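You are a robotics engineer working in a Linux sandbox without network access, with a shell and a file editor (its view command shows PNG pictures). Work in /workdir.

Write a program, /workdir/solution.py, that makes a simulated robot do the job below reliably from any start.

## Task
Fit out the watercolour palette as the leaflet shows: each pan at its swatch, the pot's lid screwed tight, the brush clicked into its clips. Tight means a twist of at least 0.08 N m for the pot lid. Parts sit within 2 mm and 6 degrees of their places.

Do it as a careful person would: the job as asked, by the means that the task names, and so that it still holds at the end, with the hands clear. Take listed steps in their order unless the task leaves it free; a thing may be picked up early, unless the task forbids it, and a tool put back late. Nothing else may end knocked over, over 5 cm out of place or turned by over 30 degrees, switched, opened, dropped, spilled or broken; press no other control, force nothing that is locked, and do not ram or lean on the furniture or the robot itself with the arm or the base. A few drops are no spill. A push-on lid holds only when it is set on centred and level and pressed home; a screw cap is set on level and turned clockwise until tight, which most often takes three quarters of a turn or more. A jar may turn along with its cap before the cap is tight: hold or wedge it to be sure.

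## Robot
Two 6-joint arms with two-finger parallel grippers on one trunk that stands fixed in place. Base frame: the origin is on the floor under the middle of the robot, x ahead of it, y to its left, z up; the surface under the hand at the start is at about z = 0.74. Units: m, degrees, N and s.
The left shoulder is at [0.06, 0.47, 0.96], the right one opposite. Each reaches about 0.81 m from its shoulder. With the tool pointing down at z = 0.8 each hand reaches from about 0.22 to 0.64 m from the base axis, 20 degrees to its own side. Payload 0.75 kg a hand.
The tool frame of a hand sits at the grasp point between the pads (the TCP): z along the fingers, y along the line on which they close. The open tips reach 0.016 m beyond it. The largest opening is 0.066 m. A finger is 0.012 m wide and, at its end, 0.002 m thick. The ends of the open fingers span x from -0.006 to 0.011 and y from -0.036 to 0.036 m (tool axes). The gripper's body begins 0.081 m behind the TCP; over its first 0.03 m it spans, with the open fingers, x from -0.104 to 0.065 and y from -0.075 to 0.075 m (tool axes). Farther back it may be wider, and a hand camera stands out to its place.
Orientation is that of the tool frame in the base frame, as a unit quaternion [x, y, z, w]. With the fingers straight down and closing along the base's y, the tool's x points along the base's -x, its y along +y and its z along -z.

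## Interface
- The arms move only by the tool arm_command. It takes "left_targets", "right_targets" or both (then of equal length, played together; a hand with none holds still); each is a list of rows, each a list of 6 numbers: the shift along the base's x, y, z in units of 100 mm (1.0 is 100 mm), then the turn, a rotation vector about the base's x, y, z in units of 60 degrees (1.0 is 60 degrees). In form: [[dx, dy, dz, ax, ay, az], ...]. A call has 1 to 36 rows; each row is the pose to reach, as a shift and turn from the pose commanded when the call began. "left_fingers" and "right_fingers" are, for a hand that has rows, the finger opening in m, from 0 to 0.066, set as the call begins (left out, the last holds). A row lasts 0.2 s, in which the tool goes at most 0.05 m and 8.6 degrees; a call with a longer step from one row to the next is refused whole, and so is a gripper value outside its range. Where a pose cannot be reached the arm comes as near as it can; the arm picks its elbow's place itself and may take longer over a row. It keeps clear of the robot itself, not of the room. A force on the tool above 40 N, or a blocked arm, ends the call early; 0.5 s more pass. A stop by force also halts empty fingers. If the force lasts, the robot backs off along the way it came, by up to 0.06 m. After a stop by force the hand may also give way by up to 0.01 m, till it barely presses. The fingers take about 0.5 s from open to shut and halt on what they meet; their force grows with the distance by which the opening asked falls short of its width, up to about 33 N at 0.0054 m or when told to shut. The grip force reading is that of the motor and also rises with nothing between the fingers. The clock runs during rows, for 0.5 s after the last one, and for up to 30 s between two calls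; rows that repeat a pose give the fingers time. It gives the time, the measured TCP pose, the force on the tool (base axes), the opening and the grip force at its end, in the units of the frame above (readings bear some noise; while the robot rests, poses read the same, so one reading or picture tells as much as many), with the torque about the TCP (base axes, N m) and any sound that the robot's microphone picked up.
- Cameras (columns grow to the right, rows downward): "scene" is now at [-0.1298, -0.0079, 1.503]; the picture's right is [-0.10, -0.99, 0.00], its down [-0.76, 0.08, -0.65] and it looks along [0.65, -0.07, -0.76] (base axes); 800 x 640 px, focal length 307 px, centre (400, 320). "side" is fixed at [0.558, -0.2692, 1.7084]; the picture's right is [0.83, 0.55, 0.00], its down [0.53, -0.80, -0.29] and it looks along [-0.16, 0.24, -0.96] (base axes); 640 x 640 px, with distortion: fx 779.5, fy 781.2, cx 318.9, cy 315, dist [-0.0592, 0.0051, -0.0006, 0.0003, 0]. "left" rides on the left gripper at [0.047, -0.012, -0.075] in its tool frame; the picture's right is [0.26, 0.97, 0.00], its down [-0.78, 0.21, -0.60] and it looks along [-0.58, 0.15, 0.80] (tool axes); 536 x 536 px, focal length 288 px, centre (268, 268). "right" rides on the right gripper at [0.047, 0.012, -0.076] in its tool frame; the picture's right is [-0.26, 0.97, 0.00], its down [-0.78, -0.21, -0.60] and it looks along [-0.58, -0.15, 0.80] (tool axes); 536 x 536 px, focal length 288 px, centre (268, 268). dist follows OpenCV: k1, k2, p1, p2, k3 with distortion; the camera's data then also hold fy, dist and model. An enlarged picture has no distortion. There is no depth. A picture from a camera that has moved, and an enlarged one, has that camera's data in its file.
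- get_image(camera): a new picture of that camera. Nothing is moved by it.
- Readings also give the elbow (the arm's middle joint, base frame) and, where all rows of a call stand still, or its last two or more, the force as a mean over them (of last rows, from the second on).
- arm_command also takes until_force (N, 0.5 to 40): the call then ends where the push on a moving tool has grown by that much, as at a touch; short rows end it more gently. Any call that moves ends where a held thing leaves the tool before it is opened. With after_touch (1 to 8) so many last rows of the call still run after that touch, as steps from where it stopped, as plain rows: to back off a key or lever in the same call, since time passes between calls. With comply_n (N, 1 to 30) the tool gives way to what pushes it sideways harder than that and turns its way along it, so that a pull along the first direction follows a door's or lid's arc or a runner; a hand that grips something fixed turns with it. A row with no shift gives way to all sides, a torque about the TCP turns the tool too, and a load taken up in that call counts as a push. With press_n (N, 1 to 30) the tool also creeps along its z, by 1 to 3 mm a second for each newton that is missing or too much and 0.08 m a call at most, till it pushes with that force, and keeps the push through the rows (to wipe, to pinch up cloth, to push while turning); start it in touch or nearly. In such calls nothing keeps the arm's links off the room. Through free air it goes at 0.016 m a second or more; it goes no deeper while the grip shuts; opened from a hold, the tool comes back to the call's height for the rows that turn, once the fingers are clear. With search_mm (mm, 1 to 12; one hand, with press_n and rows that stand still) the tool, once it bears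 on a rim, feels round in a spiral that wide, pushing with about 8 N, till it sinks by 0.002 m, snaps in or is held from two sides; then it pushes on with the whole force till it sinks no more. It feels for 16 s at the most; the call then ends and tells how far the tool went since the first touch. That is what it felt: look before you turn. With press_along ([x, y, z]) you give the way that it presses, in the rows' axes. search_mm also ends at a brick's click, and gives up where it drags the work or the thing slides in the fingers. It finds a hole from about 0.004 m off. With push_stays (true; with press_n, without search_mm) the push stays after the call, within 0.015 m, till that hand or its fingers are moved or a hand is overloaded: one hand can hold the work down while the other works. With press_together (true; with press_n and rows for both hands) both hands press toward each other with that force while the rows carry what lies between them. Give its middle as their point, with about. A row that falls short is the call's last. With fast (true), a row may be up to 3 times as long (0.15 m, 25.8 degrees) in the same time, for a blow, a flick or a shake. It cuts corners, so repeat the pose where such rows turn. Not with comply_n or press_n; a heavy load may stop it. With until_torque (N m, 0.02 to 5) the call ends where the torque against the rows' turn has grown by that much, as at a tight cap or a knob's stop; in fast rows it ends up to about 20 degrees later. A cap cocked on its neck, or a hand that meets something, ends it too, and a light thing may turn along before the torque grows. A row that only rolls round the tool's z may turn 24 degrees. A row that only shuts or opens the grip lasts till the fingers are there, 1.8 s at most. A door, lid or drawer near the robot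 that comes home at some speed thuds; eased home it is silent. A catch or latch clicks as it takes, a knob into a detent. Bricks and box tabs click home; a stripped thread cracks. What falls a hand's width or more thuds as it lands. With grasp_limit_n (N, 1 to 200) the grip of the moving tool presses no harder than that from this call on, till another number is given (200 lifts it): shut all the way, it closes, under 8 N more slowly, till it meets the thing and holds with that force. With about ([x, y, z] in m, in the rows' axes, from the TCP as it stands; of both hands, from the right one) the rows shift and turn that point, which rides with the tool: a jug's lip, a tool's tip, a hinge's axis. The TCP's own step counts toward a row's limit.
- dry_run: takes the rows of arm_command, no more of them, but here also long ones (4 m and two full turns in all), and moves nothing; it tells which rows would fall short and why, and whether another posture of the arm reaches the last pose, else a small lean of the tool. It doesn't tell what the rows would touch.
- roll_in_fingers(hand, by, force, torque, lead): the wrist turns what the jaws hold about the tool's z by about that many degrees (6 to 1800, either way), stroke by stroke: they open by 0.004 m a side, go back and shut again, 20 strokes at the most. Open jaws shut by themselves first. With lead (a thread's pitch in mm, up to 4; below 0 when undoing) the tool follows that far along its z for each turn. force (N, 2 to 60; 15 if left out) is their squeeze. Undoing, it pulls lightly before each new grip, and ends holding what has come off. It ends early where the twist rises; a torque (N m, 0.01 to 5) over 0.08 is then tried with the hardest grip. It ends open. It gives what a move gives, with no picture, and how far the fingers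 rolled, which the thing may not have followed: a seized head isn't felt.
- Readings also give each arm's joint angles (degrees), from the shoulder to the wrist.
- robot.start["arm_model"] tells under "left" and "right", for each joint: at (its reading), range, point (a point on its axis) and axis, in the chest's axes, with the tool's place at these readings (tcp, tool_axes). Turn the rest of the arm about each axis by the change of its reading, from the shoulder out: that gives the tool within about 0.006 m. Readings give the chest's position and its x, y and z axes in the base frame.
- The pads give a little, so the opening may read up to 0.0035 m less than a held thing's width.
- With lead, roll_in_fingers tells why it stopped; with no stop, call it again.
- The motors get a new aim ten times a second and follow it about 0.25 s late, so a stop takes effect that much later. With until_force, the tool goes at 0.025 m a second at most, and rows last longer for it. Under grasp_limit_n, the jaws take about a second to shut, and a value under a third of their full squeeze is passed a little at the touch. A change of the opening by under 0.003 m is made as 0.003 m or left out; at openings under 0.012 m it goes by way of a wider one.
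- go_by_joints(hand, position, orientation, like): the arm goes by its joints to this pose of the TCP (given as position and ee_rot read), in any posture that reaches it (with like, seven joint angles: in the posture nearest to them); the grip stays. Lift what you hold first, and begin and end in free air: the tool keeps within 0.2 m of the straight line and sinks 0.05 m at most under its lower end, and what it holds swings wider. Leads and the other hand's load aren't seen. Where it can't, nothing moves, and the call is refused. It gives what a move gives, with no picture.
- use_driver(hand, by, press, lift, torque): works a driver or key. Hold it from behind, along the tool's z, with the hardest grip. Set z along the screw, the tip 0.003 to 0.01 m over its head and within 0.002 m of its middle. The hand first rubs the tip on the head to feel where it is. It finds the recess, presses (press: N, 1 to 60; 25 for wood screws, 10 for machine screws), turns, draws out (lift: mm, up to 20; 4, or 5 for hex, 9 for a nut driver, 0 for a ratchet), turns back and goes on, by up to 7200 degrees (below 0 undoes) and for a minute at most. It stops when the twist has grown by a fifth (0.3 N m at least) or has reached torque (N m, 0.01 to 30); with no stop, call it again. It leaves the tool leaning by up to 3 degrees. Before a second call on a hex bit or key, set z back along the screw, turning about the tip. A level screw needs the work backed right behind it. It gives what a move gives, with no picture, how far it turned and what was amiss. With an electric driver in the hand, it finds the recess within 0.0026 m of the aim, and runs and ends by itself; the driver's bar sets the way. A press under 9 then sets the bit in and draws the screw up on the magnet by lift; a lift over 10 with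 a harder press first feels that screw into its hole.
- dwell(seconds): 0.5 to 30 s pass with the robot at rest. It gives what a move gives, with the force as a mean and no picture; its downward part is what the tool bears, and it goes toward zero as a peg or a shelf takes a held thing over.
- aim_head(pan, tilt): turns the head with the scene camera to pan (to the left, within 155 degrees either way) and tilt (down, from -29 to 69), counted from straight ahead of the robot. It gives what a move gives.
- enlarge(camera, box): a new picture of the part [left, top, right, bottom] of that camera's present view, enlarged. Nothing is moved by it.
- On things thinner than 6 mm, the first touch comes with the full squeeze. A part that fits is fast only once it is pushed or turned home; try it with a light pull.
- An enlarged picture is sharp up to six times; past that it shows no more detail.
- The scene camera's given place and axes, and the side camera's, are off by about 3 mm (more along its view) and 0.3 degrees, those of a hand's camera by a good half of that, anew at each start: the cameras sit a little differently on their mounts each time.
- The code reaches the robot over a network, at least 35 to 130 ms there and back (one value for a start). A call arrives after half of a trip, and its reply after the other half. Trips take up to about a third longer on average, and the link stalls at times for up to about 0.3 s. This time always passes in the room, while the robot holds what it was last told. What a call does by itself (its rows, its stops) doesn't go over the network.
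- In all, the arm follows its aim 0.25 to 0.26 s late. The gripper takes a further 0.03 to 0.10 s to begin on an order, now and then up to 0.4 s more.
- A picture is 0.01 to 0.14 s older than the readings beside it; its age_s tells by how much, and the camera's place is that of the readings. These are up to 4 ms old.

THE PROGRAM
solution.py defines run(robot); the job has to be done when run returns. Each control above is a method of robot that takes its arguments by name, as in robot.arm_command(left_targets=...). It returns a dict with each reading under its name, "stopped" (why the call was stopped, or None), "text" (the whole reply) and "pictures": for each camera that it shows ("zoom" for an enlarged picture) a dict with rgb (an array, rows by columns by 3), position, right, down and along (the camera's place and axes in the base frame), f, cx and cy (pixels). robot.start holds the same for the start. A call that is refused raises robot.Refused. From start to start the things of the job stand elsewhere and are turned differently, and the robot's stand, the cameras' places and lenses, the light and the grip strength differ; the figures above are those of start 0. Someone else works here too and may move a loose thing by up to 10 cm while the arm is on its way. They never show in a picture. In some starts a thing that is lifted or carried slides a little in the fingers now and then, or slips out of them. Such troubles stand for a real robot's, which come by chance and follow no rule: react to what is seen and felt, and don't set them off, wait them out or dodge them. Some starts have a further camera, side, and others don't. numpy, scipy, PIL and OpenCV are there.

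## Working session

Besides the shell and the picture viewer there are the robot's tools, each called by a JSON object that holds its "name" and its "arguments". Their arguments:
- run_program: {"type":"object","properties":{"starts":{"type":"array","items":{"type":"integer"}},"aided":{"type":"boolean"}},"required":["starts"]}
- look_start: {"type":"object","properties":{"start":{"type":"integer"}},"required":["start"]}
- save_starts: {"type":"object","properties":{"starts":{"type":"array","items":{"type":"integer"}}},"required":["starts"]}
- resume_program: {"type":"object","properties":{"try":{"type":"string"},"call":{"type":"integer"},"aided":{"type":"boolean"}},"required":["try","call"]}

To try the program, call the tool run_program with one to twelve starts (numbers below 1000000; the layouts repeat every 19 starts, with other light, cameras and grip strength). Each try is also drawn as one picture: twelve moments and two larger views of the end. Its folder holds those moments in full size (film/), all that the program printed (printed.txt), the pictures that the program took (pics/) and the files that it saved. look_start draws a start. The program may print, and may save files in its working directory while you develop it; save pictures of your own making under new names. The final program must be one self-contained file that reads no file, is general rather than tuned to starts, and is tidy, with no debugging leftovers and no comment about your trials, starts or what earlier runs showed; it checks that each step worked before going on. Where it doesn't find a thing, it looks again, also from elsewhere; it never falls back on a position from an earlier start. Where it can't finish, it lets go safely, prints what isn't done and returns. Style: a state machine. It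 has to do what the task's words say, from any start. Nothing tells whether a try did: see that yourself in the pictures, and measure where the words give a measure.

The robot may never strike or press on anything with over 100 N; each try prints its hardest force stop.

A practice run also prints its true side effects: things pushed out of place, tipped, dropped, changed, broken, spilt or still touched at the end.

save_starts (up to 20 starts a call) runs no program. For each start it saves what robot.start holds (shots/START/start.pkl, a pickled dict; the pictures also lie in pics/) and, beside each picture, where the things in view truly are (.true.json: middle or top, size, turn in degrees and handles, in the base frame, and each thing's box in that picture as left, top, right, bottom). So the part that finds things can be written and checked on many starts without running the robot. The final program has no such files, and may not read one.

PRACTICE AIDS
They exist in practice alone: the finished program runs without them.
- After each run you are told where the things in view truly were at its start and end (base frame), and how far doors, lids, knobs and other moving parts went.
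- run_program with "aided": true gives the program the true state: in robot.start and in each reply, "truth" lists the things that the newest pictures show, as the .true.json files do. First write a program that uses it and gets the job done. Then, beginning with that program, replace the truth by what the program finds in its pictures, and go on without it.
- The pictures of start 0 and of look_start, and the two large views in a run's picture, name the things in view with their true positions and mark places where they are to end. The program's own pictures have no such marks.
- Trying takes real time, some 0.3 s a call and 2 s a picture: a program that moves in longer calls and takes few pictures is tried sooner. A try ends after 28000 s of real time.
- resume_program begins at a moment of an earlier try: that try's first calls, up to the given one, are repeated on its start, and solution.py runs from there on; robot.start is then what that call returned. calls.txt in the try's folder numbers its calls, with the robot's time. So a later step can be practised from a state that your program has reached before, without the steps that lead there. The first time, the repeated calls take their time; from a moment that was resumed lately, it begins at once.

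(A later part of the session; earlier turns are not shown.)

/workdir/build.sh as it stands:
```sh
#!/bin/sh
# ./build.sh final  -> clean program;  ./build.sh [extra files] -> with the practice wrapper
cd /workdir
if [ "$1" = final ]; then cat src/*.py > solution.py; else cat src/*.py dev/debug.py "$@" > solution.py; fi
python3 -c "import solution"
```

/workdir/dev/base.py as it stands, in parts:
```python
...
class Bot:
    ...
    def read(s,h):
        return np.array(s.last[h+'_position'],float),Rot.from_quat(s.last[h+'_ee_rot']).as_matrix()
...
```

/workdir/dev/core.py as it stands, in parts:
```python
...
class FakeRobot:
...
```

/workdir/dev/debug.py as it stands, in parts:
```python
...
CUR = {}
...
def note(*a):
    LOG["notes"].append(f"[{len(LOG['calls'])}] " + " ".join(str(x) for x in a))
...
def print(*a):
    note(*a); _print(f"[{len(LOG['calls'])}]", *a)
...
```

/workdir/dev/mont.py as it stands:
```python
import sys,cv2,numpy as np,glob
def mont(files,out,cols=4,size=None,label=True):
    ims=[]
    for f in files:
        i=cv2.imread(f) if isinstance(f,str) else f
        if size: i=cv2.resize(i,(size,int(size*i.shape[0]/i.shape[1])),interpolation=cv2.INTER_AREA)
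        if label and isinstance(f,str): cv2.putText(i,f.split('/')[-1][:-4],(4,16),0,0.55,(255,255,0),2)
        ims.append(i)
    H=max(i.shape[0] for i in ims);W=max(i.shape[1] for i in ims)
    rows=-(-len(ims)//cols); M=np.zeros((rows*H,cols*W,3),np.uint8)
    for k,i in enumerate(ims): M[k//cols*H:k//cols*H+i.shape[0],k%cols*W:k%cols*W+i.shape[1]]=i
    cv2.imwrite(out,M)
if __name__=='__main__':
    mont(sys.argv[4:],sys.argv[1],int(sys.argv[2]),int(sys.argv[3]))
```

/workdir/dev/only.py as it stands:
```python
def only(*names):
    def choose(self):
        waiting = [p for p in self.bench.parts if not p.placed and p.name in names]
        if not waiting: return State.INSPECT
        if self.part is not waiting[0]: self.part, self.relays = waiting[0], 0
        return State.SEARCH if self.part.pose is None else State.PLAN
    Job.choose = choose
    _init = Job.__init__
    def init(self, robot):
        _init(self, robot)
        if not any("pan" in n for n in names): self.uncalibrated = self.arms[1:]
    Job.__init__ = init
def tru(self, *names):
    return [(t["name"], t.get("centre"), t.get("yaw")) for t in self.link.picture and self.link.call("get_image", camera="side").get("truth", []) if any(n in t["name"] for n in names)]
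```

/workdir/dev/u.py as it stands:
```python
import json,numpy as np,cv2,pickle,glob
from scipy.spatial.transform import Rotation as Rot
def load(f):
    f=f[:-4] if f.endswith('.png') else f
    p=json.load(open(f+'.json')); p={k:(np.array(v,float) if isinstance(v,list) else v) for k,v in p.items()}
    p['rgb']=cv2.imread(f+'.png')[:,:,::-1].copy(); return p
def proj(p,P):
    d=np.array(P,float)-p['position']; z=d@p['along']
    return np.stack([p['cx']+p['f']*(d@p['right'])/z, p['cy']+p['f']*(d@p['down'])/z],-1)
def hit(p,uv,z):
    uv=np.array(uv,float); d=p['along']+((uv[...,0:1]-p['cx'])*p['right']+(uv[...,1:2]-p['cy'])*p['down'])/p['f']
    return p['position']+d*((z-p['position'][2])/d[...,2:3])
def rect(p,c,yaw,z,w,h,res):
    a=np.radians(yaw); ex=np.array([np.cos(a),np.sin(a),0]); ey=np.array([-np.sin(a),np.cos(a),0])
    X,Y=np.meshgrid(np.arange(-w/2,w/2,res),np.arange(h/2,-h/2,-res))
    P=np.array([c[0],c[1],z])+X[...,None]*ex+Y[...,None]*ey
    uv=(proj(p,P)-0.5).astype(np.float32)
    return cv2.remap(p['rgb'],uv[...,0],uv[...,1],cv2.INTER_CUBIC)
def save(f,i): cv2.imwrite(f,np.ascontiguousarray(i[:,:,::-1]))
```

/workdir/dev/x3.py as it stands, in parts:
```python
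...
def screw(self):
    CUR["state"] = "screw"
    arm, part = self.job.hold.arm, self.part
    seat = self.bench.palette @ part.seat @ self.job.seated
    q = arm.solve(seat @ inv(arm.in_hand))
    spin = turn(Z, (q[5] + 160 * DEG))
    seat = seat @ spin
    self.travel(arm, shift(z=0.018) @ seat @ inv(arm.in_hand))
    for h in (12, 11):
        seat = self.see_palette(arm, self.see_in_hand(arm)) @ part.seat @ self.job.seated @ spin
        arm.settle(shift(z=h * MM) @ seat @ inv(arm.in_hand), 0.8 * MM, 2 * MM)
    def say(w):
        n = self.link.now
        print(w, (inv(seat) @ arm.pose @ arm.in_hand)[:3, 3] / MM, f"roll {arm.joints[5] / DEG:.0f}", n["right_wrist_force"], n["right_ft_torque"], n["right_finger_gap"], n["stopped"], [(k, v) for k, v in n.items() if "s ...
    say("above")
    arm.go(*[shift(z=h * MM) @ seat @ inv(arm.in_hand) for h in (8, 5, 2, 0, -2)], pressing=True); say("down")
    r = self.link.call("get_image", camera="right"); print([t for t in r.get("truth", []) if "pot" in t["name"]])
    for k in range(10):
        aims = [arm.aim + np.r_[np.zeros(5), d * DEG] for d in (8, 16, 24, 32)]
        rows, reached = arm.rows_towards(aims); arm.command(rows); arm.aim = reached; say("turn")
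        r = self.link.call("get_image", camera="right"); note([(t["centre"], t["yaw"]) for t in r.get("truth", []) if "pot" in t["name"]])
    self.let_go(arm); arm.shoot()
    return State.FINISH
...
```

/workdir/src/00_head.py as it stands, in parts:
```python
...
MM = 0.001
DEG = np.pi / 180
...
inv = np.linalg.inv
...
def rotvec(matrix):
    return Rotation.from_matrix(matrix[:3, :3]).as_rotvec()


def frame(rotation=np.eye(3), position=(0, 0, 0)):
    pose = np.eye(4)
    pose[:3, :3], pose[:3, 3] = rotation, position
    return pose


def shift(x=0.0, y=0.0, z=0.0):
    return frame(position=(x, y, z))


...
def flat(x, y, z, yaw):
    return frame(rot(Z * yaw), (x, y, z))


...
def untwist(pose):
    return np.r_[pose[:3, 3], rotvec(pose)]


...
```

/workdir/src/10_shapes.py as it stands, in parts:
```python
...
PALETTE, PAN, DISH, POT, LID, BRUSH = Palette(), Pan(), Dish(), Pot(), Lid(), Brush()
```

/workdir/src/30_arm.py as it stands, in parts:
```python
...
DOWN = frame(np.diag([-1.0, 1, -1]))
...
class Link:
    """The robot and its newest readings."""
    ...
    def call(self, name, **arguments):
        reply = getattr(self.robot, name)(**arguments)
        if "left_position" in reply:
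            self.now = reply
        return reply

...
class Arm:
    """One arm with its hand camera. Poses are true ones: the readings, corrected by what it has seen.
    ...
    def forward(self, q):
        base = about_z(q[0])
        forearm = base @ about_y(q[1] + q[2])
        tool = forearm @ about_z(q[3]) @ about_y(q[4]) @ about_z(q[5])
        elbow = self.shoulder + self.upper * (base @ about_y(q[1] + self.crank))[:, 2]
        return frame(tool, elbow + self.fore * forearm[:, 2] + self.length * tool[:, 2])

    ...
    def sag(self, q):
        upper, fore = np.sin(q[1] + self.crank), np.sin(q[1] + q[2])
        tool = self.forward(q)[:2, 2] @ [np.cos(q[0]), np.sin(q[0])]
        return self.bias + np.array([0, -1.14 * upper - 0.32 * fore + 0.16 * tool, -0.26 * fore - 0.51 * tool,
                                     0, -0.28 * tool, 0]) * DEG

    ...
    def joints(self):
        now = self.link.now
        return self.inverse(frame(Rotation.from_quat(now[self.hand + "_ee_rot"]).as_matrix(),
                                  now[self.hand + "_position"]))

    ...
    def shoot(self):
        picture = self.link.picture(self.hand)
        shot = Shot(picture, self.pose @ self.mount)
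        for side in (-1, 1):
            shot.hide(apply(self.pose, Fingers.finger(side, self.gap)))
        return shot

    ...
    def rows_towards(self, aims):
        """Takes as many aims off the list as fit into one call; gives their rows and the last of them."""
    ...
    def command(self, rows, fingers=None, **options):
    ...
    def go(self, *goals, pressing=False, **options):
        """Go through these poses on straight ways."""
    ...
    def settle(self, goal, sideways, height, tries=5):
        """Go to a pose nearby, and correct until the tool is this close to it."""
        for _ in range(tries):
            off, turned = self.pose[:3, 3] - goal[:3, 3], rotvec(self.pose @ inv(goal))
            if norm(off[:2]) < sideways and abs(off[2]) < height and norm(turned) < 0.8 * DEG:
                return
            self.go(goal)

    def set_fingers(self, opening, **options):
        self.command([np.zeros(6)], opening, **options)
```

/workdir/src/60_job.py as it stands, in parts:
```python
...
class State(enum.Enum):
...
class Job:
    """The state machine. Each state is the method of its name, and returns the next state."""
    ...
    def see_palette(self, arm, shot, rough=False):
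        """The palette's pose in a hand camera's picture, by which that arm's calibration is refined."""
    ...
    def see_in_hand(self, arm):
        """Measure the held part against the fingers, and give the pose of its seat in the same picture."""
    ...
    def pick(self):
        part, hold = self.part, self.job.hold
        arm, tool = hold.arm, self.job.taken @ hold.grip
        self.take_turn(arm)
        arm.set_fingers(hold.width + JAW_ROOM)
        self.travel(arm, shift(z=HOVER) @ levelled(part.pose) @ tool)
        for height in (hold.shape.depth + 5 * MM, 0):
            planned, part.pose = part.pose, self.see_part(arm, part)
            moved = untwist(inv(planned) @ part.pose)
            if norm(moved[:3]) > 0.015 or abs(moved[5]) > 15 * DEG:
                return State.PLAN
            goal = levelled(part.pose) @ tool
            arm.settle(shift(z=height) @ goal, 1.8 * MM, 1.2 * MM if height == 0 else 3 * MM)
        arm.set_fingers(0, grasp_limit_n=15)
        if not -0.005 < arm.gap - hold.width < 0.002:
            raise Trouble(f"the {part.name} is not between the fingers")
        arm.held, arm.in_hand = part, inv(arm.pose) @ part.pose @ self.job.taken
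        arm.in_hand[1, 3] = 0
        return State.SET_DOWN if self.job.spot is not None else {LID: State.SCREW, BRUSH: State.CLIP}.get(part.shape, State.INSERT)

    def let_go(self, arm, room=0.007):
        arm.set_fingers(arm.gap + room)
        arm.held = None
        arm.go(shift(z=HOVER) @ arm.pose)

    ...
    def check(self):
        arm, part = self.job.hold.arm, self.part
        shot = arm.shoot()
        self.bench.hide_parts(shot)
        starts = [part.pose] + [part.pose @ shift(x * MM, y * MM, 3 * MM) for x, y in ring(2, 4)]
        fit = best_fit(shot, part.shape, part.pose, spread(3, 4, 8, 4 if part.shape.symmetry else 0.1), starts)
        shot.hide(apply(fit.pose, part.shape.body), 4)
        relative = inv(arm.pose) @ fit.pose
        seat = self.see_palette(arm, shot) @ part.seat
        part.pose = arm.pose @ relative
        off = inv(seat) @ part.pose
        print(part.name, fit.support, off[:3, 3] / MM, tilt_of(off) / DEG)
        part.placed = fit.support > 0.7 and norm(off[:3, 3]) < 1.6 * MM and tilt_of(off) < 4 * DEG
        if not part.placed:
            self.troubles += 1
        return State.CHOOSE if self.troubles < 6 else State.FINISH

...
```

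{"name": "run_program", "arguments": {"starts": [2], "aided": true}}

```text
start 2: the program ran to its end; ended at 103 s after 70 calls; force stops 0; side effects: none; picture: runs/012_start2/film.png
truly, at the start (base frame, m): watercolour palette middle [0.481, -0.067, 0.748], turned -91.0 degrees; paint pan middle [0.415, 0.199, 0.747], turned 132.0 degrees; paint pan middle [0.241, 0.087, 0.747], turned 2.0 degrees; paint pan middle [0.578, 0.167, 0.747], turned -164.0 degrees; paint pan middle [0.296, 0.136, 0.747], turned -78.0 degrees; paint pan middle [0.35, 0.28, 0.747], turned 170.0 degrees; paint pan middle [0.482, 0.237, 0.747], turned -26.0 degrees; paint pan middle [0.301, 0.23, 0.747], turned 86.0 degrees; paint pan middle [0.473, 0.144, 0.747], turned 116.0 degrees; mixing dish middle [0.549, -0.346, 0.748], turned 15.0 degrees; water pot middle [0.437, -0.245, 0.759], turned -172.0 degrees; pot lid middle [0.343, -0.316, 0.746], turned 96.0 degrees; travel brush middle [0.268, -0.143, 0.752], turned -77.0 degrees; brush rest middle [0.268, -0.139, 0.746], turned -77.0 degrees; mould rib middle [0.282, 0.355, 0.747], turned -90.0 degrees; mould rib middle [0.282, 0.4, 0.747], turned -90.0 degrees
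truly, at the end (base frame, m): watercolour palette middle [0.479, -0.068, 0.748], turned -92.0 degrees; paint pan middle [0.415, 0.199, 0.747], turned 132.0 degrees; paint pan middle [0.241, 0.087, 0.747], turned 2.0 degrees; paint pan middle [0.578, 0.167, 0.747], turned -164.0 degrees; paint pan middle [0.296, 0.136, 0.747], turned -78.0 degrees; paint pan middle [0.35, 0.28, 0.747], turned 170.0 degrees; paint pan middle [0.482, 0.237, 0.747], turned -26.0 degrees; paint pan middle [0.301, 0.23, 0.747], turned 86.0 degrees; paint pan middle [0.473, 0.144, 0.747], turned 116.0 degrees; mixing dish middle [0.549, -0.346, 0.748], turned 15.0 degrees; water pot middle [0.419, -0.141, 0.767], turned 96.0 degrees; pot lid middle [0.419, -0.141, 0.786], turned -19.0 degrees; travel brush middle [0.268, -0.143, 0.752], turned -77.0 degrees; mould rib middle [0.282, 0.4, 0.747], turned -90.0 degrees; mould rib middle [0.282, 0.445, 0.747], turned -90.0 degrees; mould rib middle [0.282, 0.355, 0.747], turned -90.0 degrees
[32] pot 0.9367088607594937 [-0.34  0.94  0.66] 0.10464139119354604
[44] above [ 0.17  0.07 10.68] roll -160 [0.4, 1.0, 3.1] [-0.16, 0.13, 0.03] 0.042 None []
[45] down [-1.93  0.25  2.73] roll -160 [2.1, 1.6, 13.3] [-0.26, 0.12, 0.05] 0.0418 None []
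[46] [{'name': 'water pot', 'centre': [0.42, -0.141, 0.767], 'size': [0.041, 0.041, 0.039], 'yaw': 98.0, 'tilt': 0, 'foot_top_z': [0.748, 0.787]}, {'name': 'pot lid', 'centre': [0.421, -0.141, 0.788], 'size': [0.043, 0.043, 0.013], 'yaw': -60.0, 'tilt': 0, 'foot_top_z': [0.782, 0.795]}]
[47] turn [-1.68  0.5   2.53] roll -129 [-3.2, -3.9, 9.6] [0.01, -0.26, 0.09] 0.0418 None []
[49] turn [-1.76  0.7   2.23] roll -97 [1.0, 0.8, 11.5] [-0.15, 0.09, 0.02] 0.0418 None []
[51] turn [-1.23  0.74  1.94] roll -65 [-4.0, -4.4, 7.2] [0.1, -0.31, 0.04] 0.0418 None []
[53] turn [-0.85  0.77  1.53] roll -33 [-1.6, -1.2, 10.3] [-0.05, -0.1, 0.04] 0.0418 None []
[55] turn [-0.41  0.39  0.94] roll -2 [2.2, 1.9, 12.5] [-0.27, 0.09, 0.09] 0.042 None []
[57] turn [-0.34  0.16  0.84] roll 31 [-0.2, 0.1, 11.2] [-0.24, 0.18, -0.03] 0.0418 None []
[59] turn [-0.23 -0.01  0.63] roll 63 [-3.5, -2.1, 6.5] [-0.01, -0.1, 0.01] 0.0418 None []
[61] turn [-0.22 -0.08  0.43] roll 95 [-0.7, 0.5, 7.0] [-0.18, 0.1, -0.01] 0.0418 None []
[63] turn [-0.39 -0.2   0.24] roll 127 [-0.8, -0.1, 6.7] [-0.12, 0.05, 0.01] 0.0418 None []
[65] turn [-0.51  0.12 -0.07] roll 159 [-0.8, -0.5, 5.9] [-0.11, 0.06, 0.0] 0.0418 None []
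```

```bash
cd /workdir; tail -21 runs/012_start2/notes.txt | grep -v turn; python3 - <<'E'
import pickle
L=pickle.load(open('/workdir/runs/012_start2/log.pkl','rb'))
for e in L['calls'][43:66]:
    t=[l for l in e['res']['text'].split('\n') if not l.startswith(('left','right','chest','head','time'))]
    if e['name']=='arm_command' and t: print(e['n'],str(t)[:300])
E
python3 dev/show.py 012 -c 20 45;python3 dev/show.py 012 21 46 .65 4
```

```text
[46] [{'name': 'water pot', 'centre': [0.42, -0.141, 0.767], 'size': [0.041, 0.041, 0.039], 'yaw': 98.0, 'tilt': 0, 'foot_top_z': [0.748, 0.787]}, {'name': 'pot lid', 'centre': [0.421, -0.141, 0.788], 'size': [0.043, 0.043, 0.013], 'yaw': -60.0, 'tilt': 0, 'foot_top_z': [0.782, 0.795]}]
[48] [([0.42, -0.141, 0.767], 97.0), ([0.42, -0.141, 0.788], -91.0)]
[50] [([0.42, -0.141, 0.767], 97.0), ([0.42, -0.141, 0.788], -123.0)]
[52] [([0.42, -0.141, 0.767], 96.0), ([0.42, -0.141, 0.788], -155.0)]
[54] [([0.42, -0.141, 0.768], 96.0), ([0.421, -0.141, 0.788], 173.0)]
[56] [([0.42, -0.141, 0.767], 96.0), ([0.42, -0.141, 0.787], 142.0)]
[58] [([0.42, -0.141, 0.768], 96.0), ([0.421, -0.141, 0.787], 109.0)]
[60] [([0.42, -0.141, 0.768], 95.0), ([0.42, -0.141, 0.787], 77.0)]
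[62] [([0.42, -0.141, 0.768], 96.0), ([0.42, -0.141, 0.787], 46.0)]
[64] [([0.42, -0.141, 0.768], 96.0), ([0.42, -0.142, 0.786], 14.0)]
[66] [([0.419, -0.142, 0.768], 96.0), ([0.419, -0.142, 0.786], -19.0)]
20 insert travel/go r 19 [ 416.98 -153.01  801.04] off [-0.5 -0.6  1.6] 0.4d F [-6. -5.  2.] gap 0.04 
21 pic r Pot 0.91/0.84 d[ 0.7   0.06  0.27 -0.32 -0.21  0.  ] Palette 1.00/0.12 d[-0.86  0.13 -0.45 -0.18 -0.27 -0.18]
22 insert go r 4 [ 414.84 -151.8   788.55] off [-1.4 -0.1 -1.7] 0.6d F [1. 2. 0.] gap 0.04 
23 pic r Pot 0.94/0.84 d[-0.04  0.03  0.13 -0.16  0.17  0.  ] Palette 0.99/0.10 d[-0.09 -0.17 -0.64 -0.1  -0.33  0.07]
24 insert settle/go r 2 [ 415.09 -152.12  788.21] off [-1.1 -0.2 -1.3] 0.4d F [ 6.  7. -4.] gap 0.04 
25 insert settle/go r 2 [ 415.   -151.32  789.91] off [-1.2  0.6  0.4] 0.3d F [ 0.  1. -5.] gap 0.04 
26 insert settle/go r 2 [ 417.42 -149.94  791.93] off [1.3 2.  2.4] 0.3d F [-4. -3. -0.] gap 0.04 
27 insert settle/go r 2 [ 417.33 -150.43  790.93] off [1.2 1.5 1.4] 0.7d F [ 0. -0.  2.] gap 0.04 
28 insert settle/go r 2 [ 416.12 -152.13  788.72] off [-0.  -0.2 -0.8] 0.1d F [ 3.  2. -1.] gap 0.04 
29 insert go r 11 [ 417.15 -151.11  780.25] off [0.5 0.3 2.1] 0.4d F [-8. -8.  5.] gap 0.0398 
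30 insert let_go/set_fingers r 1 [ 417.24 -150.91  780.05] off [0.6 0.5 1.9] 0.5d F [ 3.  4. -0.] gap 0.0467 
31 insert let_go/go r 3 [ 417.33 -151.4   813.88] off [ 0.1 -0.5 -1.2] 0.5d F [ 1.  1. -4.] gap 0.0467 
32 pic r Pot 0.94/1.00 d[ 0.82 -0.13  0.59 -0.14 -0.09 -0.  ] Palette 0.98/0.17 d[ 1.15 -1.14 -0.46 -0.15 -0.24  0.01]
33 pick set_fingers r 1 [ 417.99 -150.81  814.08] off [ 0.6  0.  -1.1] 0.3d F [4. 3. 0.] gap 0.0517 
34 pick travel/go r 19 [ 338.16 -321.21  795.03] off [-1.5 -1.   0.1] 0.4d F [1. 0. 3.] gap 0.0517 
35 pic r Lid 0.94/1.00 d[-0.67 -1.67  1.21  0.19 -0.03 -0.  ]
36 pick settle/go r 2 [ 338.46 -321.07  775.47] off [-0.5  0.8  0.3] 0.3d F [-2. -1.  3.] gap 0.0517 
37 pic r Lid 0.81/1.00 d[-0.1   0.08 -0.16 -0.13 -0.12  0.  ]
38 pick settle/go r 2 [ 339.21 -321.71  761.71] off [0.3 0.1 0.7] 0.3d F [1. 1. 4.] gap 0.0517 
39 pick set_fingers r 1 [ 339.41 -322.62  760.61] off [ 0.5 -0.8 -0.4] 0.2d F [2. 1. 8.] gap 0.042 
40 screw travel/go r 27 [ 395.36 -193.67  824.45] off [-20.5 -46.4   7.9] 52.1d F [-6. -4. -0.] gap 0.042 
41 screw travel/go r 11 [ 416.22 -146.79  817.31] off [0.4 0.5 0.7] 0.4d F [-0.  1.  2.] gap 0.042 
42 pic r Lid 0.81/0.84 d[ 0.37 -0.14 -0.13  0.41 -0.13 -0.  ] Palette 0.97/0.09 d[ 0.32  0.37  0.13 -0.23 -0.12  0.02]
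43 screw settle/go r 2 [ 416.58 -147.89  809.64] off [-0.2 -0.3 -1.5] 0.2d F [0. 1. 3.] gap 0.042 
44 pic r Lid 0.78/0.84 d[ 0.12  0.02 -0.08  0.   -0.    0.  ] Palette 0.98/0.09 d[ 0.28  0.25  0.37 -0.06  0.2  -0.23]
45 screw go r 6 [ 418.47 -147.29  801.58] off [1.9 0.5 4.7] 0.5d F [ 2.  2. 13.] gap 0.0418 
```

View /workdir/v/a.png

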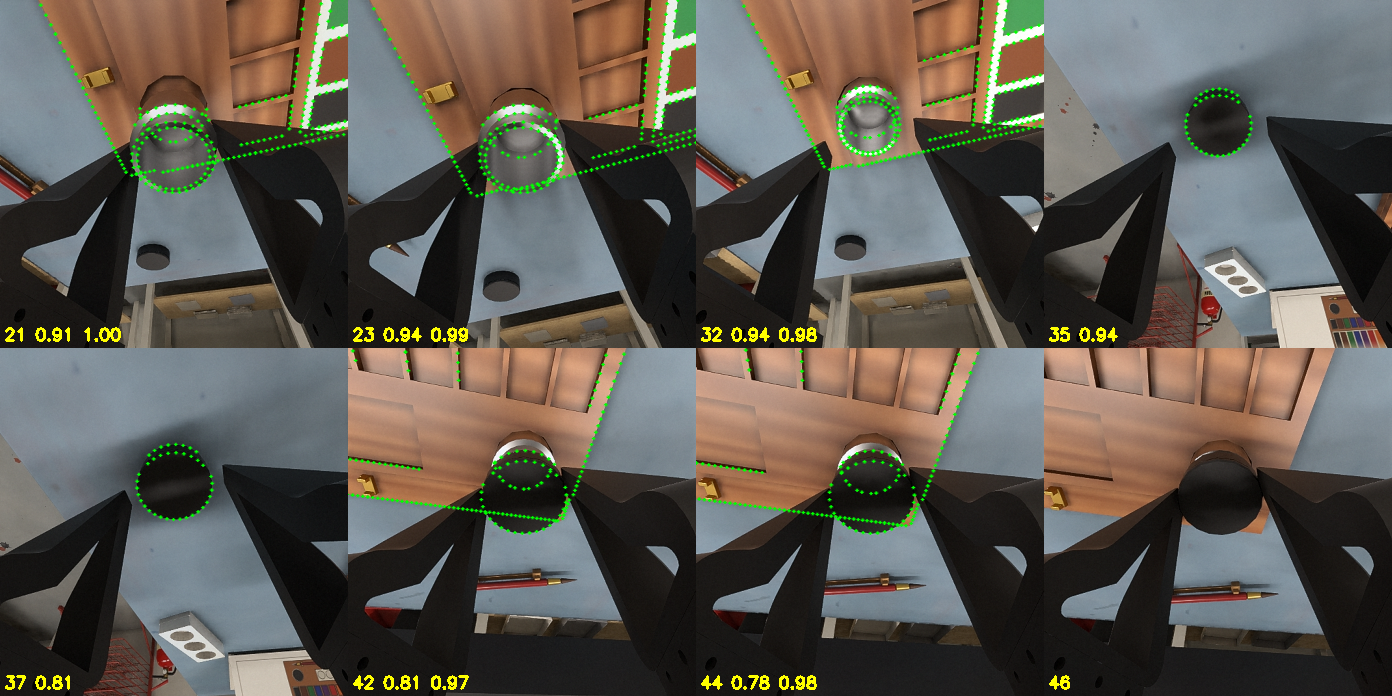

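```bash
cd /workdir; python3 - <<'E'
p='dev/x3.py';s=open(p).read()
i=s.index('    r = self.link.call("get_image", camera="right"); print')
s=s[:i]+'''    def tr():
        r = self.link.call("get_image", camera="right"); return [(t["yaw"], t["centre"][2]) for t in r.get("truth", []) if "pot" in t["name"]]
    def roll(deg, step=20, **k):
        n = int(np.ceil(abs(deg) / step)); base = arm.aim.copy(); left = deg
        while abs(left) > 1e-6:
            d = np.clip(left, -160, 160); left -= d; n = int(np.ceil(abs(d) / step))
            axis = arm.forward(arm.aim)[:3, 2]
            rows = [np.r_[0, 0, 0, axis * d * (i + 1) / n / 60] for i in range(n)]
            a = arm.aim.copy(); r = arm.command(rows, **k)
            if r["stopped"]: return r
            arm.aim = a + np.r_[np.zeros(5), d * DEG]; arm.wish = arm.wish + np.r_[np.zeros(5), d * DEG]
        return r
    def extra(): return [l for l in self.link.now["text"].split("\\n") if not l.startswith(("left", "right", "chest", "head", "time", "truth"))]
    roll(320, 12); say("stroke"); print(tr())
    arm.set_fingers(0.052); say("open")
    roll(-320); say("back")
    arm.set_fingers(0, grasp_limit_n=30); say("shut"); print(tr())
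    for k in range(16):
        roll(15, 5); n = self.link.now
        print(f"roll {arm.joints[5] / DEG:.1f} lag {(arm.aim[5] - arm.joints[5]) / DEG:.2f}", n["right_ft_torque"][2], n["right_wrist_force"][2], tr(), extra())
    say("light")
    for k in range(4):
        roll(15, 5, press_n=20); n = self.link.now
        print(f"P roll {arm.joints[5] / DEG:.1f} lag {(arm.aim[5] - arm.joints[5]) / DEG:.2f}", n["right_ft_torque"][2], n["right_wrist_force"][2], tr(), extra())
    say("pressed")
    self.let_go(arm); arm.shoot()
    return State.FINISH
Job.screw = screw
'''
open(p,'w').write(s)
E
./build.sh dev/only.py dev/x3.py
```

```text
(no output)
```

{"name": "run_program", "arguments": {"starts": [2], "aided": true}}

```text
start 2: the program ran to its end; ended at 129 s after 99 calls; force stops 0; side effects: none; picture: runs/013_start2/film.png
truly, at the start (base frame, m): watercolour palette middle [0.481, -0.067, 0.748], turned -91.0 degrees; paint pan middle [0.415, 0.199, 0.747], turned 132.0 degrees; paint pan middle [0.241, 0.087, 0.747], turned 2.0 degrees; paint pan middle [0.578, 0.167, 0.747], turned -164.0 degrees; paint pan middle [0.296, 0.136, 0.747], turned -78.0 degrees; paint pan middle [0.35, 0.28, 0.747], turned 170.0 degrees; paint pan middle [0.482, 0.237, 0.747], turned -26.0 degrees; paint pan middle [0.301, 0.23, 0.747], turned 86.0 degrees; paint pan middle [0.473, 0.144, 0.747], turned 116.0 degrees; mixing dish middle [0.549, -0.346, 0.748], turned 15.0 degrees; water pot middle [0.437, -0.245, 0.759], turned -172.0 degrees; pot lid middle [0.343, -0.316, 0.746], turned 96.0 degrees; travel brush middle [0.268, -0.143, 0.752], turned -77.0 degrees; brush rest middle [0.268, -0.139, 0.746], turned -77.0 degrees; mould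 rib middle [0.282, 0.355, 0.747], turned -90.0 degrees; mould rib middle [0.282, 0.4, 0.747], turned -90.0 degrees
truly, at the end (base frame, m): watercolour palette middle [0.48, -0.067, 0.748], turned -92.0 degrees; paint pan middle [0.415, 0.199, 0.747], turned 132.0 degrees; paint pan middle [0.241, 0.087, 0.747], turned 2.0 degrees; paint pan middle [0.578, 0.167, 0.747], turned -164.0 degrees; paint pan middle [0.296, 0.136, 0.747], turned -78.0 degrees; paint pan middle [0.35, 0.28, 0.747], turned 170.0 degrees; paint pan middle [0.482, 0.237, 0.747], turned -26.0 degrees; paint pan middle [0.301, 0.23, 0.747], turned 86.0 degrees; paint pan middle [0.473, 0.144, 0.747], turned 116.0 degrees; mixing dish middle [0.549, -0.346, 0.748], turned 15.0 degrees; water pot middle [0.421, -0.14, 0.767], turned 101.0 degrees; pot lid middle [0.44, -0.073, 0.759], turned -21.0 degrees; travel brush middle [0.268, -0.143, 0.752], turned -77.0 degrees; mould rib middle [0.282, 0.4, 0.747], turned -90.0 degrees; mould rib middle [0.282, 0.445, 0.747], turned -90.0 degrees; mould rib middle [0.282, 0.355, 0.747], turned -90.0 degrees
[27] pot 0.9615384615384616 [-0.49  0.49  0.7 ] 0.05009144718835201
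[46] above [-0.5  -0.3   9.94] roll -160 [8.4, 8.2, -2.5] [-0.11, 0.25, -0.05] 0.042 None []
[47] down [-3.75 -1.17  5.77] roll -160 [-1.9, -1.2, 13.1] [-0.14, 0.2, -0.05] 0.042 None []
[49] stroke [ 1.23 -2.39 -2.95] roll 160 [-5.6, -3.9, 2.2] [0.18, -0.12, -0.01] 0.0415 None []
[50] [(29.0, 0.773), (-15.0, 0.795)]
[51] open [ 0.82 -2.56 -3.04] roll 160 [3.1, 2.5, 0.2] [-0.14, 0.15, -0.01] 0.0525 None []
[53] back [ 0.17 -1.32 -3.55] roll -159 [2.4, 3.0, 0.9] [-0.11, 0.2, -0.05] 0.0525 None []
[54] shut [ 0.05 -0.82 -3.65] roll -160 [-2.5, -2.2, 1.4] [0.19, -0.18, 0.0] 0.0335 None []
[55] [(30.0, 0.768), (-21.0, 0.759)]
[57] roll -145.5 lag 0.92 0.11 3.1 [(16.0, 0.768), (-21.0, 0.759)] []
[59] roll -130.4 lag 0.83 0.0 1.9 [(2.0, 0.768), (-21.0, 0.759)] []
[61] roll -115.9 lag 1.39 0.06 2.5 [(-12.0, 0.768), (-21.0, 0.759)] []
[63] roll -100.7 lag 1.15 0.04 3.7 [(-26.0, 0.768), (-21.0, 0.759)] []
[65] roll -86.0 lag 1.40 0.03 3.0 [(-41.0, 0.768), (-21.0, 0.759)] []
[67] roll -70.8 lag 1.25 0.03 4.7 [(-56.0, 0.767), (-21.0, 0.759)] []
[69] roll -56.0 lag 1.43 0.06 4.0 [(-70.0, 0.767), (-21.0, 0.759)] []
[71] roll -41.8 lag 2.22 0.2 3.7 [(-83.0, 0.768), (-21.0, 0.759)] []
[73] roll -26.0 lag 1.46 0.1 1.3 [(-97.0, 0.768), (-21.0, 0.759)] []
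[75] roll -11.0 lag 1.44 0.04 6.1 [(-112.0, 0.767), (-21.0, 0.759)] []
[77] roll 4.4 lag 1.04 0.02 1.0 [(-127.0, 0.768), (-21.0, 0.759)] []
[79] roll 18.9 lag 1.57 0.04 3.0 [(-142.0, 0.767), (-21.0, 0.759)] []
[81] roll 33.9 lag 1.54 0.18 3.0 [(-156.0, 0.767), (-21.0, 0.759)] []
[83] roll 49.2 lag 1.24 -0.01 0.2 [(-172.0, 0.768), (-21.0, 0.759)] []
[85] roll 64.3 lag 1.16 0.08 1.5 [(174.0, 0.768), (-21.0, 0.759)] []
[87] roll 79.5 lag 0.95 0.06 4.3 [(159.0, 0.768), (-21.0, 0.759)] []
[87] light [-0.66  0.62 -4.71] roll 79 [2.7, 1.6, 4.3] [-0.28, 0.28, 0.06] 0.0328 None []
[89] P roll 92.8 lag 2.66 0.34 23.9 [(147.0, 0.767), (-21.0, 0.759)] []
[91] P roll 108.2 lag 2.21 0.33 22.1 [(132.0, 0.767), (-21.0, 0.759)] []
[93] P roll 123.2 lag 2.29 0.34 19.9 [(117.0, 0.767), (-21.0, 0.759)] []
[95] P roll 138.5 lag 1.92 0.3 22.0 [(102.0, 0.767), (-21.0, 0.759)] []
[95] pressed [-1.16 -0.1  -6.22] roll 139 [-9.0, -8.9, 22.0] [-0.23, 0.72, 0.3] 0.033 None []
```

```bash
cd /workdir; cat > dev/t18.py <<'E'
from core import *
arm=Arm(Link(FakeRobot(0)),'left')
def jac(q):
    P=arm.forward(q);return np.stack([np.r_[(arm.forward(q+d)[:3,3]-P[:3,3]),rotvec(arm.forward(q+d)@inv(P))]/1e-5 for d in np.eye(6)*1e-5],1)
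for run in('009','010'):
    r=glob.glob(f'/workdir/runs/{run}*')[0];D=pickle.load(open(r+'/D.pkl','rb'));D=D[:len(D)//2];L=pickle.load(open(r+'/log.pkl','rb'))
    E=np.array([d[2]-d[3]-d[4] for d in D]);T=np.array([jac(d[4]).T@np.r_[e['res']['left_wrist_force'],e['res']['left_ft_torque']] for d,e in zip(D,L['calls'][1:])])
    for j in range(6):
        c=np.polyfit(E[:,j],T[:,j],1);print(run,j,'K',c[0].round(1),'off',c[1].round(2),'res',np.std(T[:,j]-np.polyval(c,E[:,j])).round(3),'corr',np.corrcoef(E[:,j],T[:,j])[0,1].round(2))
E
python3 dev/t18.py
```

```text
009 0 K -27.4 off 0.02 res 0.329 corr -0.17
009 1 K -83.2 off 0.18 res 0.72 corr -0.8
009 2 K -138.7 off -0.44 res 1.112 corr -0.47
009 3 K -17.4 off -0.02 res 0.134 corr -0.32
009 4 K -84.0 off -0.14 res 0.657 corr -0.47
009 5 K -2.6 off 0.01 res 0.034 corr -0.29
010 0 K -44.0 off 0.02 res 0.306 corr -0.21
010 1 K -49.2 off 0.17 res 0.72 corr -0.6
010 2 K -48.5 off -0.19 res 1.476 corr -0.11
010 3 K -10.9 off -0.01 res 0.122 corr -0.2
010 4 K -55.4 off -0.04 res 0.972 corr -0.26
010 5 K -1.6 off 0.01 res 0.031 corr -0.17
```

```bash
cd /workdir; cat > dev/x2.py <<'E'
def exp(self):
    CUR["job"] = self
    arm = self.arms[1]
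    def jac(q):
        P=arm.forward(q);return np.stack([np.r_[(arm.forward(q+d)[:3,3]-P[:3,3]),rotvec(arm.forward(q+d)@inv(P))]/1e-5 for d in np.eye(6)*1e-5],1)
    arm.set_fingers(0.02)
    for pose in (flat(.27, -.1, .775, 1.2) @ DOWN,):
        arm.go(shift(z=.1) @ pose, pose)
        for k in range(14):
            arm.go(shift(*pose[:2, 3] - arm.pose[:2, 3], -3 * MM) @ arm.pose @ inv(frame(arm.pose[:3, :3])) @ frame(pose[:3, :3]))
            lag = (arm.aim - arm.joints - arm.sag(arm.joints)) / DEG
            print(arm.pose[:3, 3] * 1e3, lag, self.link.now["right_wrist_force"])
            if lag[1] > 1.6: break
        for k in range(10):
            rows, reached = arm.rows_towards([arm.aim + np.array([0, .6, .3, 0, 0, 0]) * DEG] * 4)
            r = arm.command(rows); arm.aim = reached
            lag = (arm.aim - arm.joints - arm.sag(arm.joints)) / DEG
            F = np.r_[r["right_wrist_force"], r["right_ft_torque"]]
            print(arm.pose[:3, 3] * 1e3, lag, F[:3], -(jac(arm.joints).T @ F), r["stopped"] or "")
            if r["stopped"] or F[2] > 28: break
        print(jac(arm.joints)[2])
Job.run = exp
E
./build.sh dev/x2.py
```

```text
(no output)
```

{"name": "run_program", "arguments": {"starts": [12], "aided": true}}

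```text
start 12: the program ran to its end; ended at 15 s after 11 calls; force stops 0; side effects: wc box is still touched; picture: runs/014_start12/film.png
truly, at the start (base frame, m): watercolour palette middle [0.379, -0.041, 0.748], turned -91.0 degrees; paint pan middle [0.448, 0.21, 0.747], turned 74.0 degrees; paint pan middle [0.365, 0.152, 0.747], turned -55.0 degrees; paint pan middle [0.56, 0.176, 0.747], turned 130.0 degrees; paint pan middle [0.215, 0.074, 0.747], turned 145.0 degrees; paint pan middle [0.376, 0.213, 0.747], turned 157.0 degrees; paint pan middle [0.568, 0.088, 0.747], turned 122.0 degrees; paint pan middle [0.237, 0.214, 0.747], turned -67.0 degrees; paint pan middle [0.481, 0.149, 0.747], turned -61.0 degrees; mixing dish middle [0.456, -0.215, 0.748], turned 13.0 degrees; water pot middle [0.357, -0.278, 0.759], turned -82.0 degrees; pot lid middle [0.322, -0.347, 0.746], turned -3.0 degrees; travel brush middle [0.231, -0.272, 0.752], turned -90.0 degrees; mould rib middle [0.282, 0.355, 0.747], turned -90.0 degrees; brush rest middle [0.232, -0.268, 0.746], turned -90.0 degrees; mould rib middle [0.282, 0.4, 0.747], turned -90.0 degrees
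truly, at the end (base frame, m): watercolour palette middle [0.379, -0.041, 0.748], turned -91.0 degrees; paint pan middle [0.448, 0.21, 0.747], turned 74.0 degrees; paint pan middle [0.365, 0.152, 0.747], turned -55.0 degrees; paint pan middle [0.56, 0.176, 0.747], turned 130.0 degrees; paint pan middle [0.215, 0.074, 0.747], turned 145.0 degrees; paint pan middle [0.376, 0.213, 0.747], turned 157.0 degrees; paint pan middle [0.568, 0.088, 0.747], turned 122.0 degrees; paint pan middle [0.237, 0.214, 0.747], turned -67.0 degrees; paint pan middle [0.481, 0.149, 0.747], turned -61.0 degrees; mixing dish middle [0.456, -0.215, 0.748], turned 13.0 degrees; water pot middle [0.357, -0.278, 0.759], turned -82.0 degrees; pot lid middle [0.322, -0.347, 0.746], turned -3.0 degrees; travel brush middle [0.231, -0.272, 0.752], turned -90.0 degrees; brush rest middle [0.232, -0.268, 0.746], turned -90.0 degrees; mould rib middle [0.282, 0.355, 0.747], turned -90.0 degrees; mould rib middle [0.282, 0.4, 0.747], turned -90.0 degrees
[3] [270.5 -99.6 774.1] [ 0.09  1.08 -0.55 -0.11  0.18  0.46] [-1.2, -1.4, 2.7]
[4] [ 270.4 -100.1  770.2] [ 0.11  0.81 -0.3   0.   -0.06  0.2 ] [-2.1, -5.3, 0.9]
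[5] [ 268.8 -100.6  766.6] [ 0.18  0.83  0.13 -0.36 -0.09  0.56] [0.8, 1.0, 3.0]
[6] [ 270.4 -100.   764. ] [ 0.18  0.82 -0.24 -0.2  -0.32  0.11] [-3.1, -5.3, 3.2]
[7] [270.7 -99.5 763.9] [ 0.18  1.13  0.23  0.15 -0.27 -0.23] [-1.7, -5.6, 11.6]
[8] [270.8 -99.5 763.9] [ 0.24  1.34 -0.26  0.09 -0.29 -0.19] [-2.6, -4.5, 12.3]
[9] [271.  -99.3 763.9] [ 0.28  1.58  0.3  -0.05 -0.3   0.05] [-1.5, -2.9, 21.0]
[10] [271.  -99.2 763.9] [ 0.3   1.77 -0.13  0.15 -0.33 -0.29] [-5.1, -10.2, 21.4]
[11] [271.1 -99.2 763.8] [ 0.32  2.35  0.18  0.15 -0.32 -0.27] [-3.4 -7.  30.3] [ 0.31 10.97  2.76  0.26 -1.95 -0.09] 
[11] [ 0.   -0.43 -0.21 -0.   -0.    0.  ]
```

```bash
cd /workdir; python3 - <<'E'
p='src/60_job.py';s=open(p).read()
s=s.replace("arm.set_fingers(0, grasp_limit_n=15)","arm.set_fingers(0, grasp_limit_n=30 if part.shape in (LID, BRUSH) else 15)")
s=s.replace('''        if not part.placed:
            self.troubles += 1
''','''        if part is self.bench.pot and part.placed:
            self.bench.lid.seat[:2, 3] = (part.seat @ off)[:2, 3]
        if not part.placed:
            self.troubles += 1
''')
open(p,'w').write(s)
p='dev/x3.py';s=open(p).read()
i=s.index('    say("above")')
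s=s[:i]+'''    def at(x, y, h): return seat @ shift(x * MM, y * MM, h * MM) @ inv(arm.in_hand)
    def rel(): return (inv(seat) @ arm.pose @ arm.in_hand)[:3, 3] / MM
    for x, y in [(0, 0), (1, 0), (-1, 0), (0, 1), (0, -1), (2, 0), (-2, 0), (0, 2), (0, -2), (0, 0)]:
        arm.settle(at(x, y, 11), 0.7 * MM, 1.5 * MM); out = []
        for k in range(9):
            z = rel()[2]
            arm.go(at(x, y, z - 2))
            lag = (arm.aim - arm.joints - arm.sag(arm.joints))[1] / DEG; F = self.link.now["right_wrist_force"][2]
            out.append(f"{rel().round(1)}{lag:.1f}/{F:.0f}")
            if z - rel()[2] < 0.6 and (lag > 1.3 or F > 9): break
        print((x, y), *out)
        arm.go(at(*rel()[:2], 13))
        old = arm.in_hand
        seat = self.see_palette(arm, self.see_in_hand(arm)) @ part.seat @ self.job.seated @ spin
        note("slip", untwist(inv(old) @ arm.in_hand) * [1e3, 1e3, 1e3, 57, 57, 57])
    return State.FINISH
Job.screw = screw
'''
open(p,'w').write(s)
E
./build.sh dev/only.py dev/x3.py
```

```text
(no output)
```

{"name": "run_program", "arguments": {"starts": [2], "aided": true}}

```text
start 2: the program ran to its end; ended at 182 s after 149 calls; force stops 0; side effects: none; picture: runs/015_start2/film.png
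truly, at the start (base frame, m): watercolour palette middle [0.481, -0.067, 0.748], turned -91.0 degrees; paint pan middle [0.415, 0.199, 0.747], turned 132.0 degrees; paint pan middle [0.241, 0.087, 0.747], turned 2.0 degrees; paint pan middle [0.578, 0.167, 0.747], turned -164.0 degrees; paint pan middle [0.296, 0.136, 0.747], turned -78.0 degrees; paint pan middle [0.35, 0.28, 0.747], turned 170.0 degrees; paint pan middle [0.482, 0.237, 0.747], turned -26.0 degrees; paint pan middle [0.301, 0.23, 0.747], turned 86.0 degrees; paint pan middle [0.473, 0.144, 0.747], turned 116.0 degrees; mixing dish middle [0.549, -0.346, 0.748], turned 15.0 degrees; water pot middle [0.437, -0.245, 0.759], turned -172.0 degrees; pot lid middle [0.343, -0.316, 0.746], turned 96.0 degrees; travel brush middle [0.268, -0.143, 0.752], turned -77.0 degrees; brush rest middle [0.268, -0.139, 0.746], turned -77.0 degrees; mould rib middle [0.282, 0.355, 0.747], turned -90.0 degrees; mould rib middle [0.282, 0.4, 0.747], turned -90.0 degrees
truly, at the end (base frame, m): watercolour palette middle [0.48, -0.067, 0.748], turned -92.0 degrees; paint pan middle [0.415, 0.199, 0.747], turned 132.0 degrees; paint pan middle [0.241, 0.087, 0.747], turned 2.0 degrees; paint pan middle [0.578, 0.167, 0.747], turned -164.0 degrees; paint pan middle [0.296, 0.136, 0.747], turned -78.0 degrees; paint pan middle [0.35, 0.28, 0.747], turned 170.0 degrees; paint pan middle [0.482, 0.237, 0.747], turned -26.0 degrees; paint pan middle [0.301, 0.23, 0.747], turned 86.0 degrees; paint pan middle [0.473, 0.144, 0.747], turned 116.0 degrees; mixing dish middle [0.549, -0.346, 0.748], turned 15.0 degrees; water pot middle [0.419, -0.14, 0.767], turned 97.0 degrees; pot lid middle [0.419, -0.14, 0.789],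 turned -60.0 degrees; travel brush middle [0.268, -0.143, 0.752], turned -77.0 degrees; mould rib middle [0.282, 0.4, 0.747], turned -90.0 degrees; mould rib middle [0.282, 0.445, 0.747], turned -90.0 degrees; mould rib middle [0.282, 0.355, 0.747], turned -90.0 degrees
[27] pot 0.9358974358974359 [-0.54  0.8   0.62] 0.2516489282254294
[52] (0, 0) [-0.6  0.7  9.6]0.6/2 [-0.6  0.   8.3]0.7/7 [-0.5 -0.8  8.3]0.9/8 [-0.7 -0.9  8.3]1.0/10
[64] (1, 0) [0.6 0.1 8.7]0.7/4 [0.5 0.1 8.7]0.9/6 [-0.1  0.1  8.6]1.1/8 [-0.9 -0.3  8.9]1.1/7 [-0.5 -0.2  8.5]0.6/8 [1.3 0.1 5.8]0.7/6 [ 0.  -0.3  5.2]0.7/4 [-0.3 -0.2  3.5]0.8/7 [-0.2 -0.2  3.5]1.0/4
[73] (-1, 0) [0.4 1.1 7.1]0.8/2 [0.1 0.2 4.5]0.8/2 [-0.6 -0.1  4. ]0.9/6 [-1.6  0.2  3.9]0.9/11
[85] (0, 1) [1.  1.5 8.2]0.8/3 [-0.2  0.6  5.9]0.7/1 [0.2 0.2 4.2]0.7/2 [-0.1  0.2  3.8]0.8/6 [-0.3  0.2  3.8]0.9/8 [-1.   0.1  3.6]1.0/12
[96] (0, -1) [-0.6  0.1  9.6]0.8/3 [-0.5 -0.2  6.9]0.6/2 [-0.2 -0.1  5.5]0.8/3 [-0.2 -0.1  5.1]0.9/6 [-0.3 -0.1  5.1]1.1/9
[108] (2, 0) [1.6 0.3 8.2]0.7/4 [1.4 0.7 6.6]0.7/3 [1.4 0.6 4.8]0.7/3 [1.2 0.3 4.1]0.8/7 [1.1 0.2 4. ]0.9/10
[117] (-2, 0) [-2.3 -0.7  9. ]0.8/8 [-2.3 -0.7  9.1]1.0/5 [-2.5 -0.7  9.1]1.1/7 [-2.7 -0.6  9. ]1.3/11
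[128] (0, 2) [-0.2  2.1  9.3]0.7/3 [0.4 1.4 7. ]0.7/2 [0.7 1.1 4.8]0.7/2 [0.4 1.5 4.2]0.8/6 [-0.2  1.5  4.1]1.0/7 [-0.8  0.9  4.1]1.1/9
[134] (0, -2) [-0.5 -1.8  8.9]0.9/3 [-1.5 -2.   8.6]0.9/5 [-1.8 -2.   8.5]0.9/12
[143] (0, 0) [-0.1  0.7  8.6]0.7/1 [0.1 0.4 6.8]0.7/2 [0.4 0.3 5.3]0.8/2 [-0.4 -0.2  4.4]0.9/5 [-0.7 -0.3  4.2]1.0/8 [-0.7 -0.3  4.2]1.1/11
```

```bash
cd /workdir; grep slip runs/015*/notes.txt
```

```text
[54] slip [-0.09 -0.03  0.15  0.18 -1.37 -0.  ]
[66] slip [ 0.15 -0.04  0.27  0.17  1.44 -0.  ]
[75] slip [-0.1  -0.02  0.25  0.04 -1.48  0.  ]
[87] slip [-0.04 -0.    0.06  0.24 -0.96  0.  ]
[98] slip [-0.1   0.02  0.17  0.02  0.16 -0.  ]
[110] slip [ 0.02  0.    0.01 -0.14  0.31 -0.  ]
[119] slip [ 0.01 -0.01 -0.    0.03  0.   -0.  ]
[130] slip [ 0.05  0.01 -0.17  0.12 -0.88  0.01]
[136] slip [-0.05 -0.    0.24 -0.19  0.26 -0.  ]
[145] slip [ 0.09 -0.02 -0.17  0.11 -0.27  0.  ]
```

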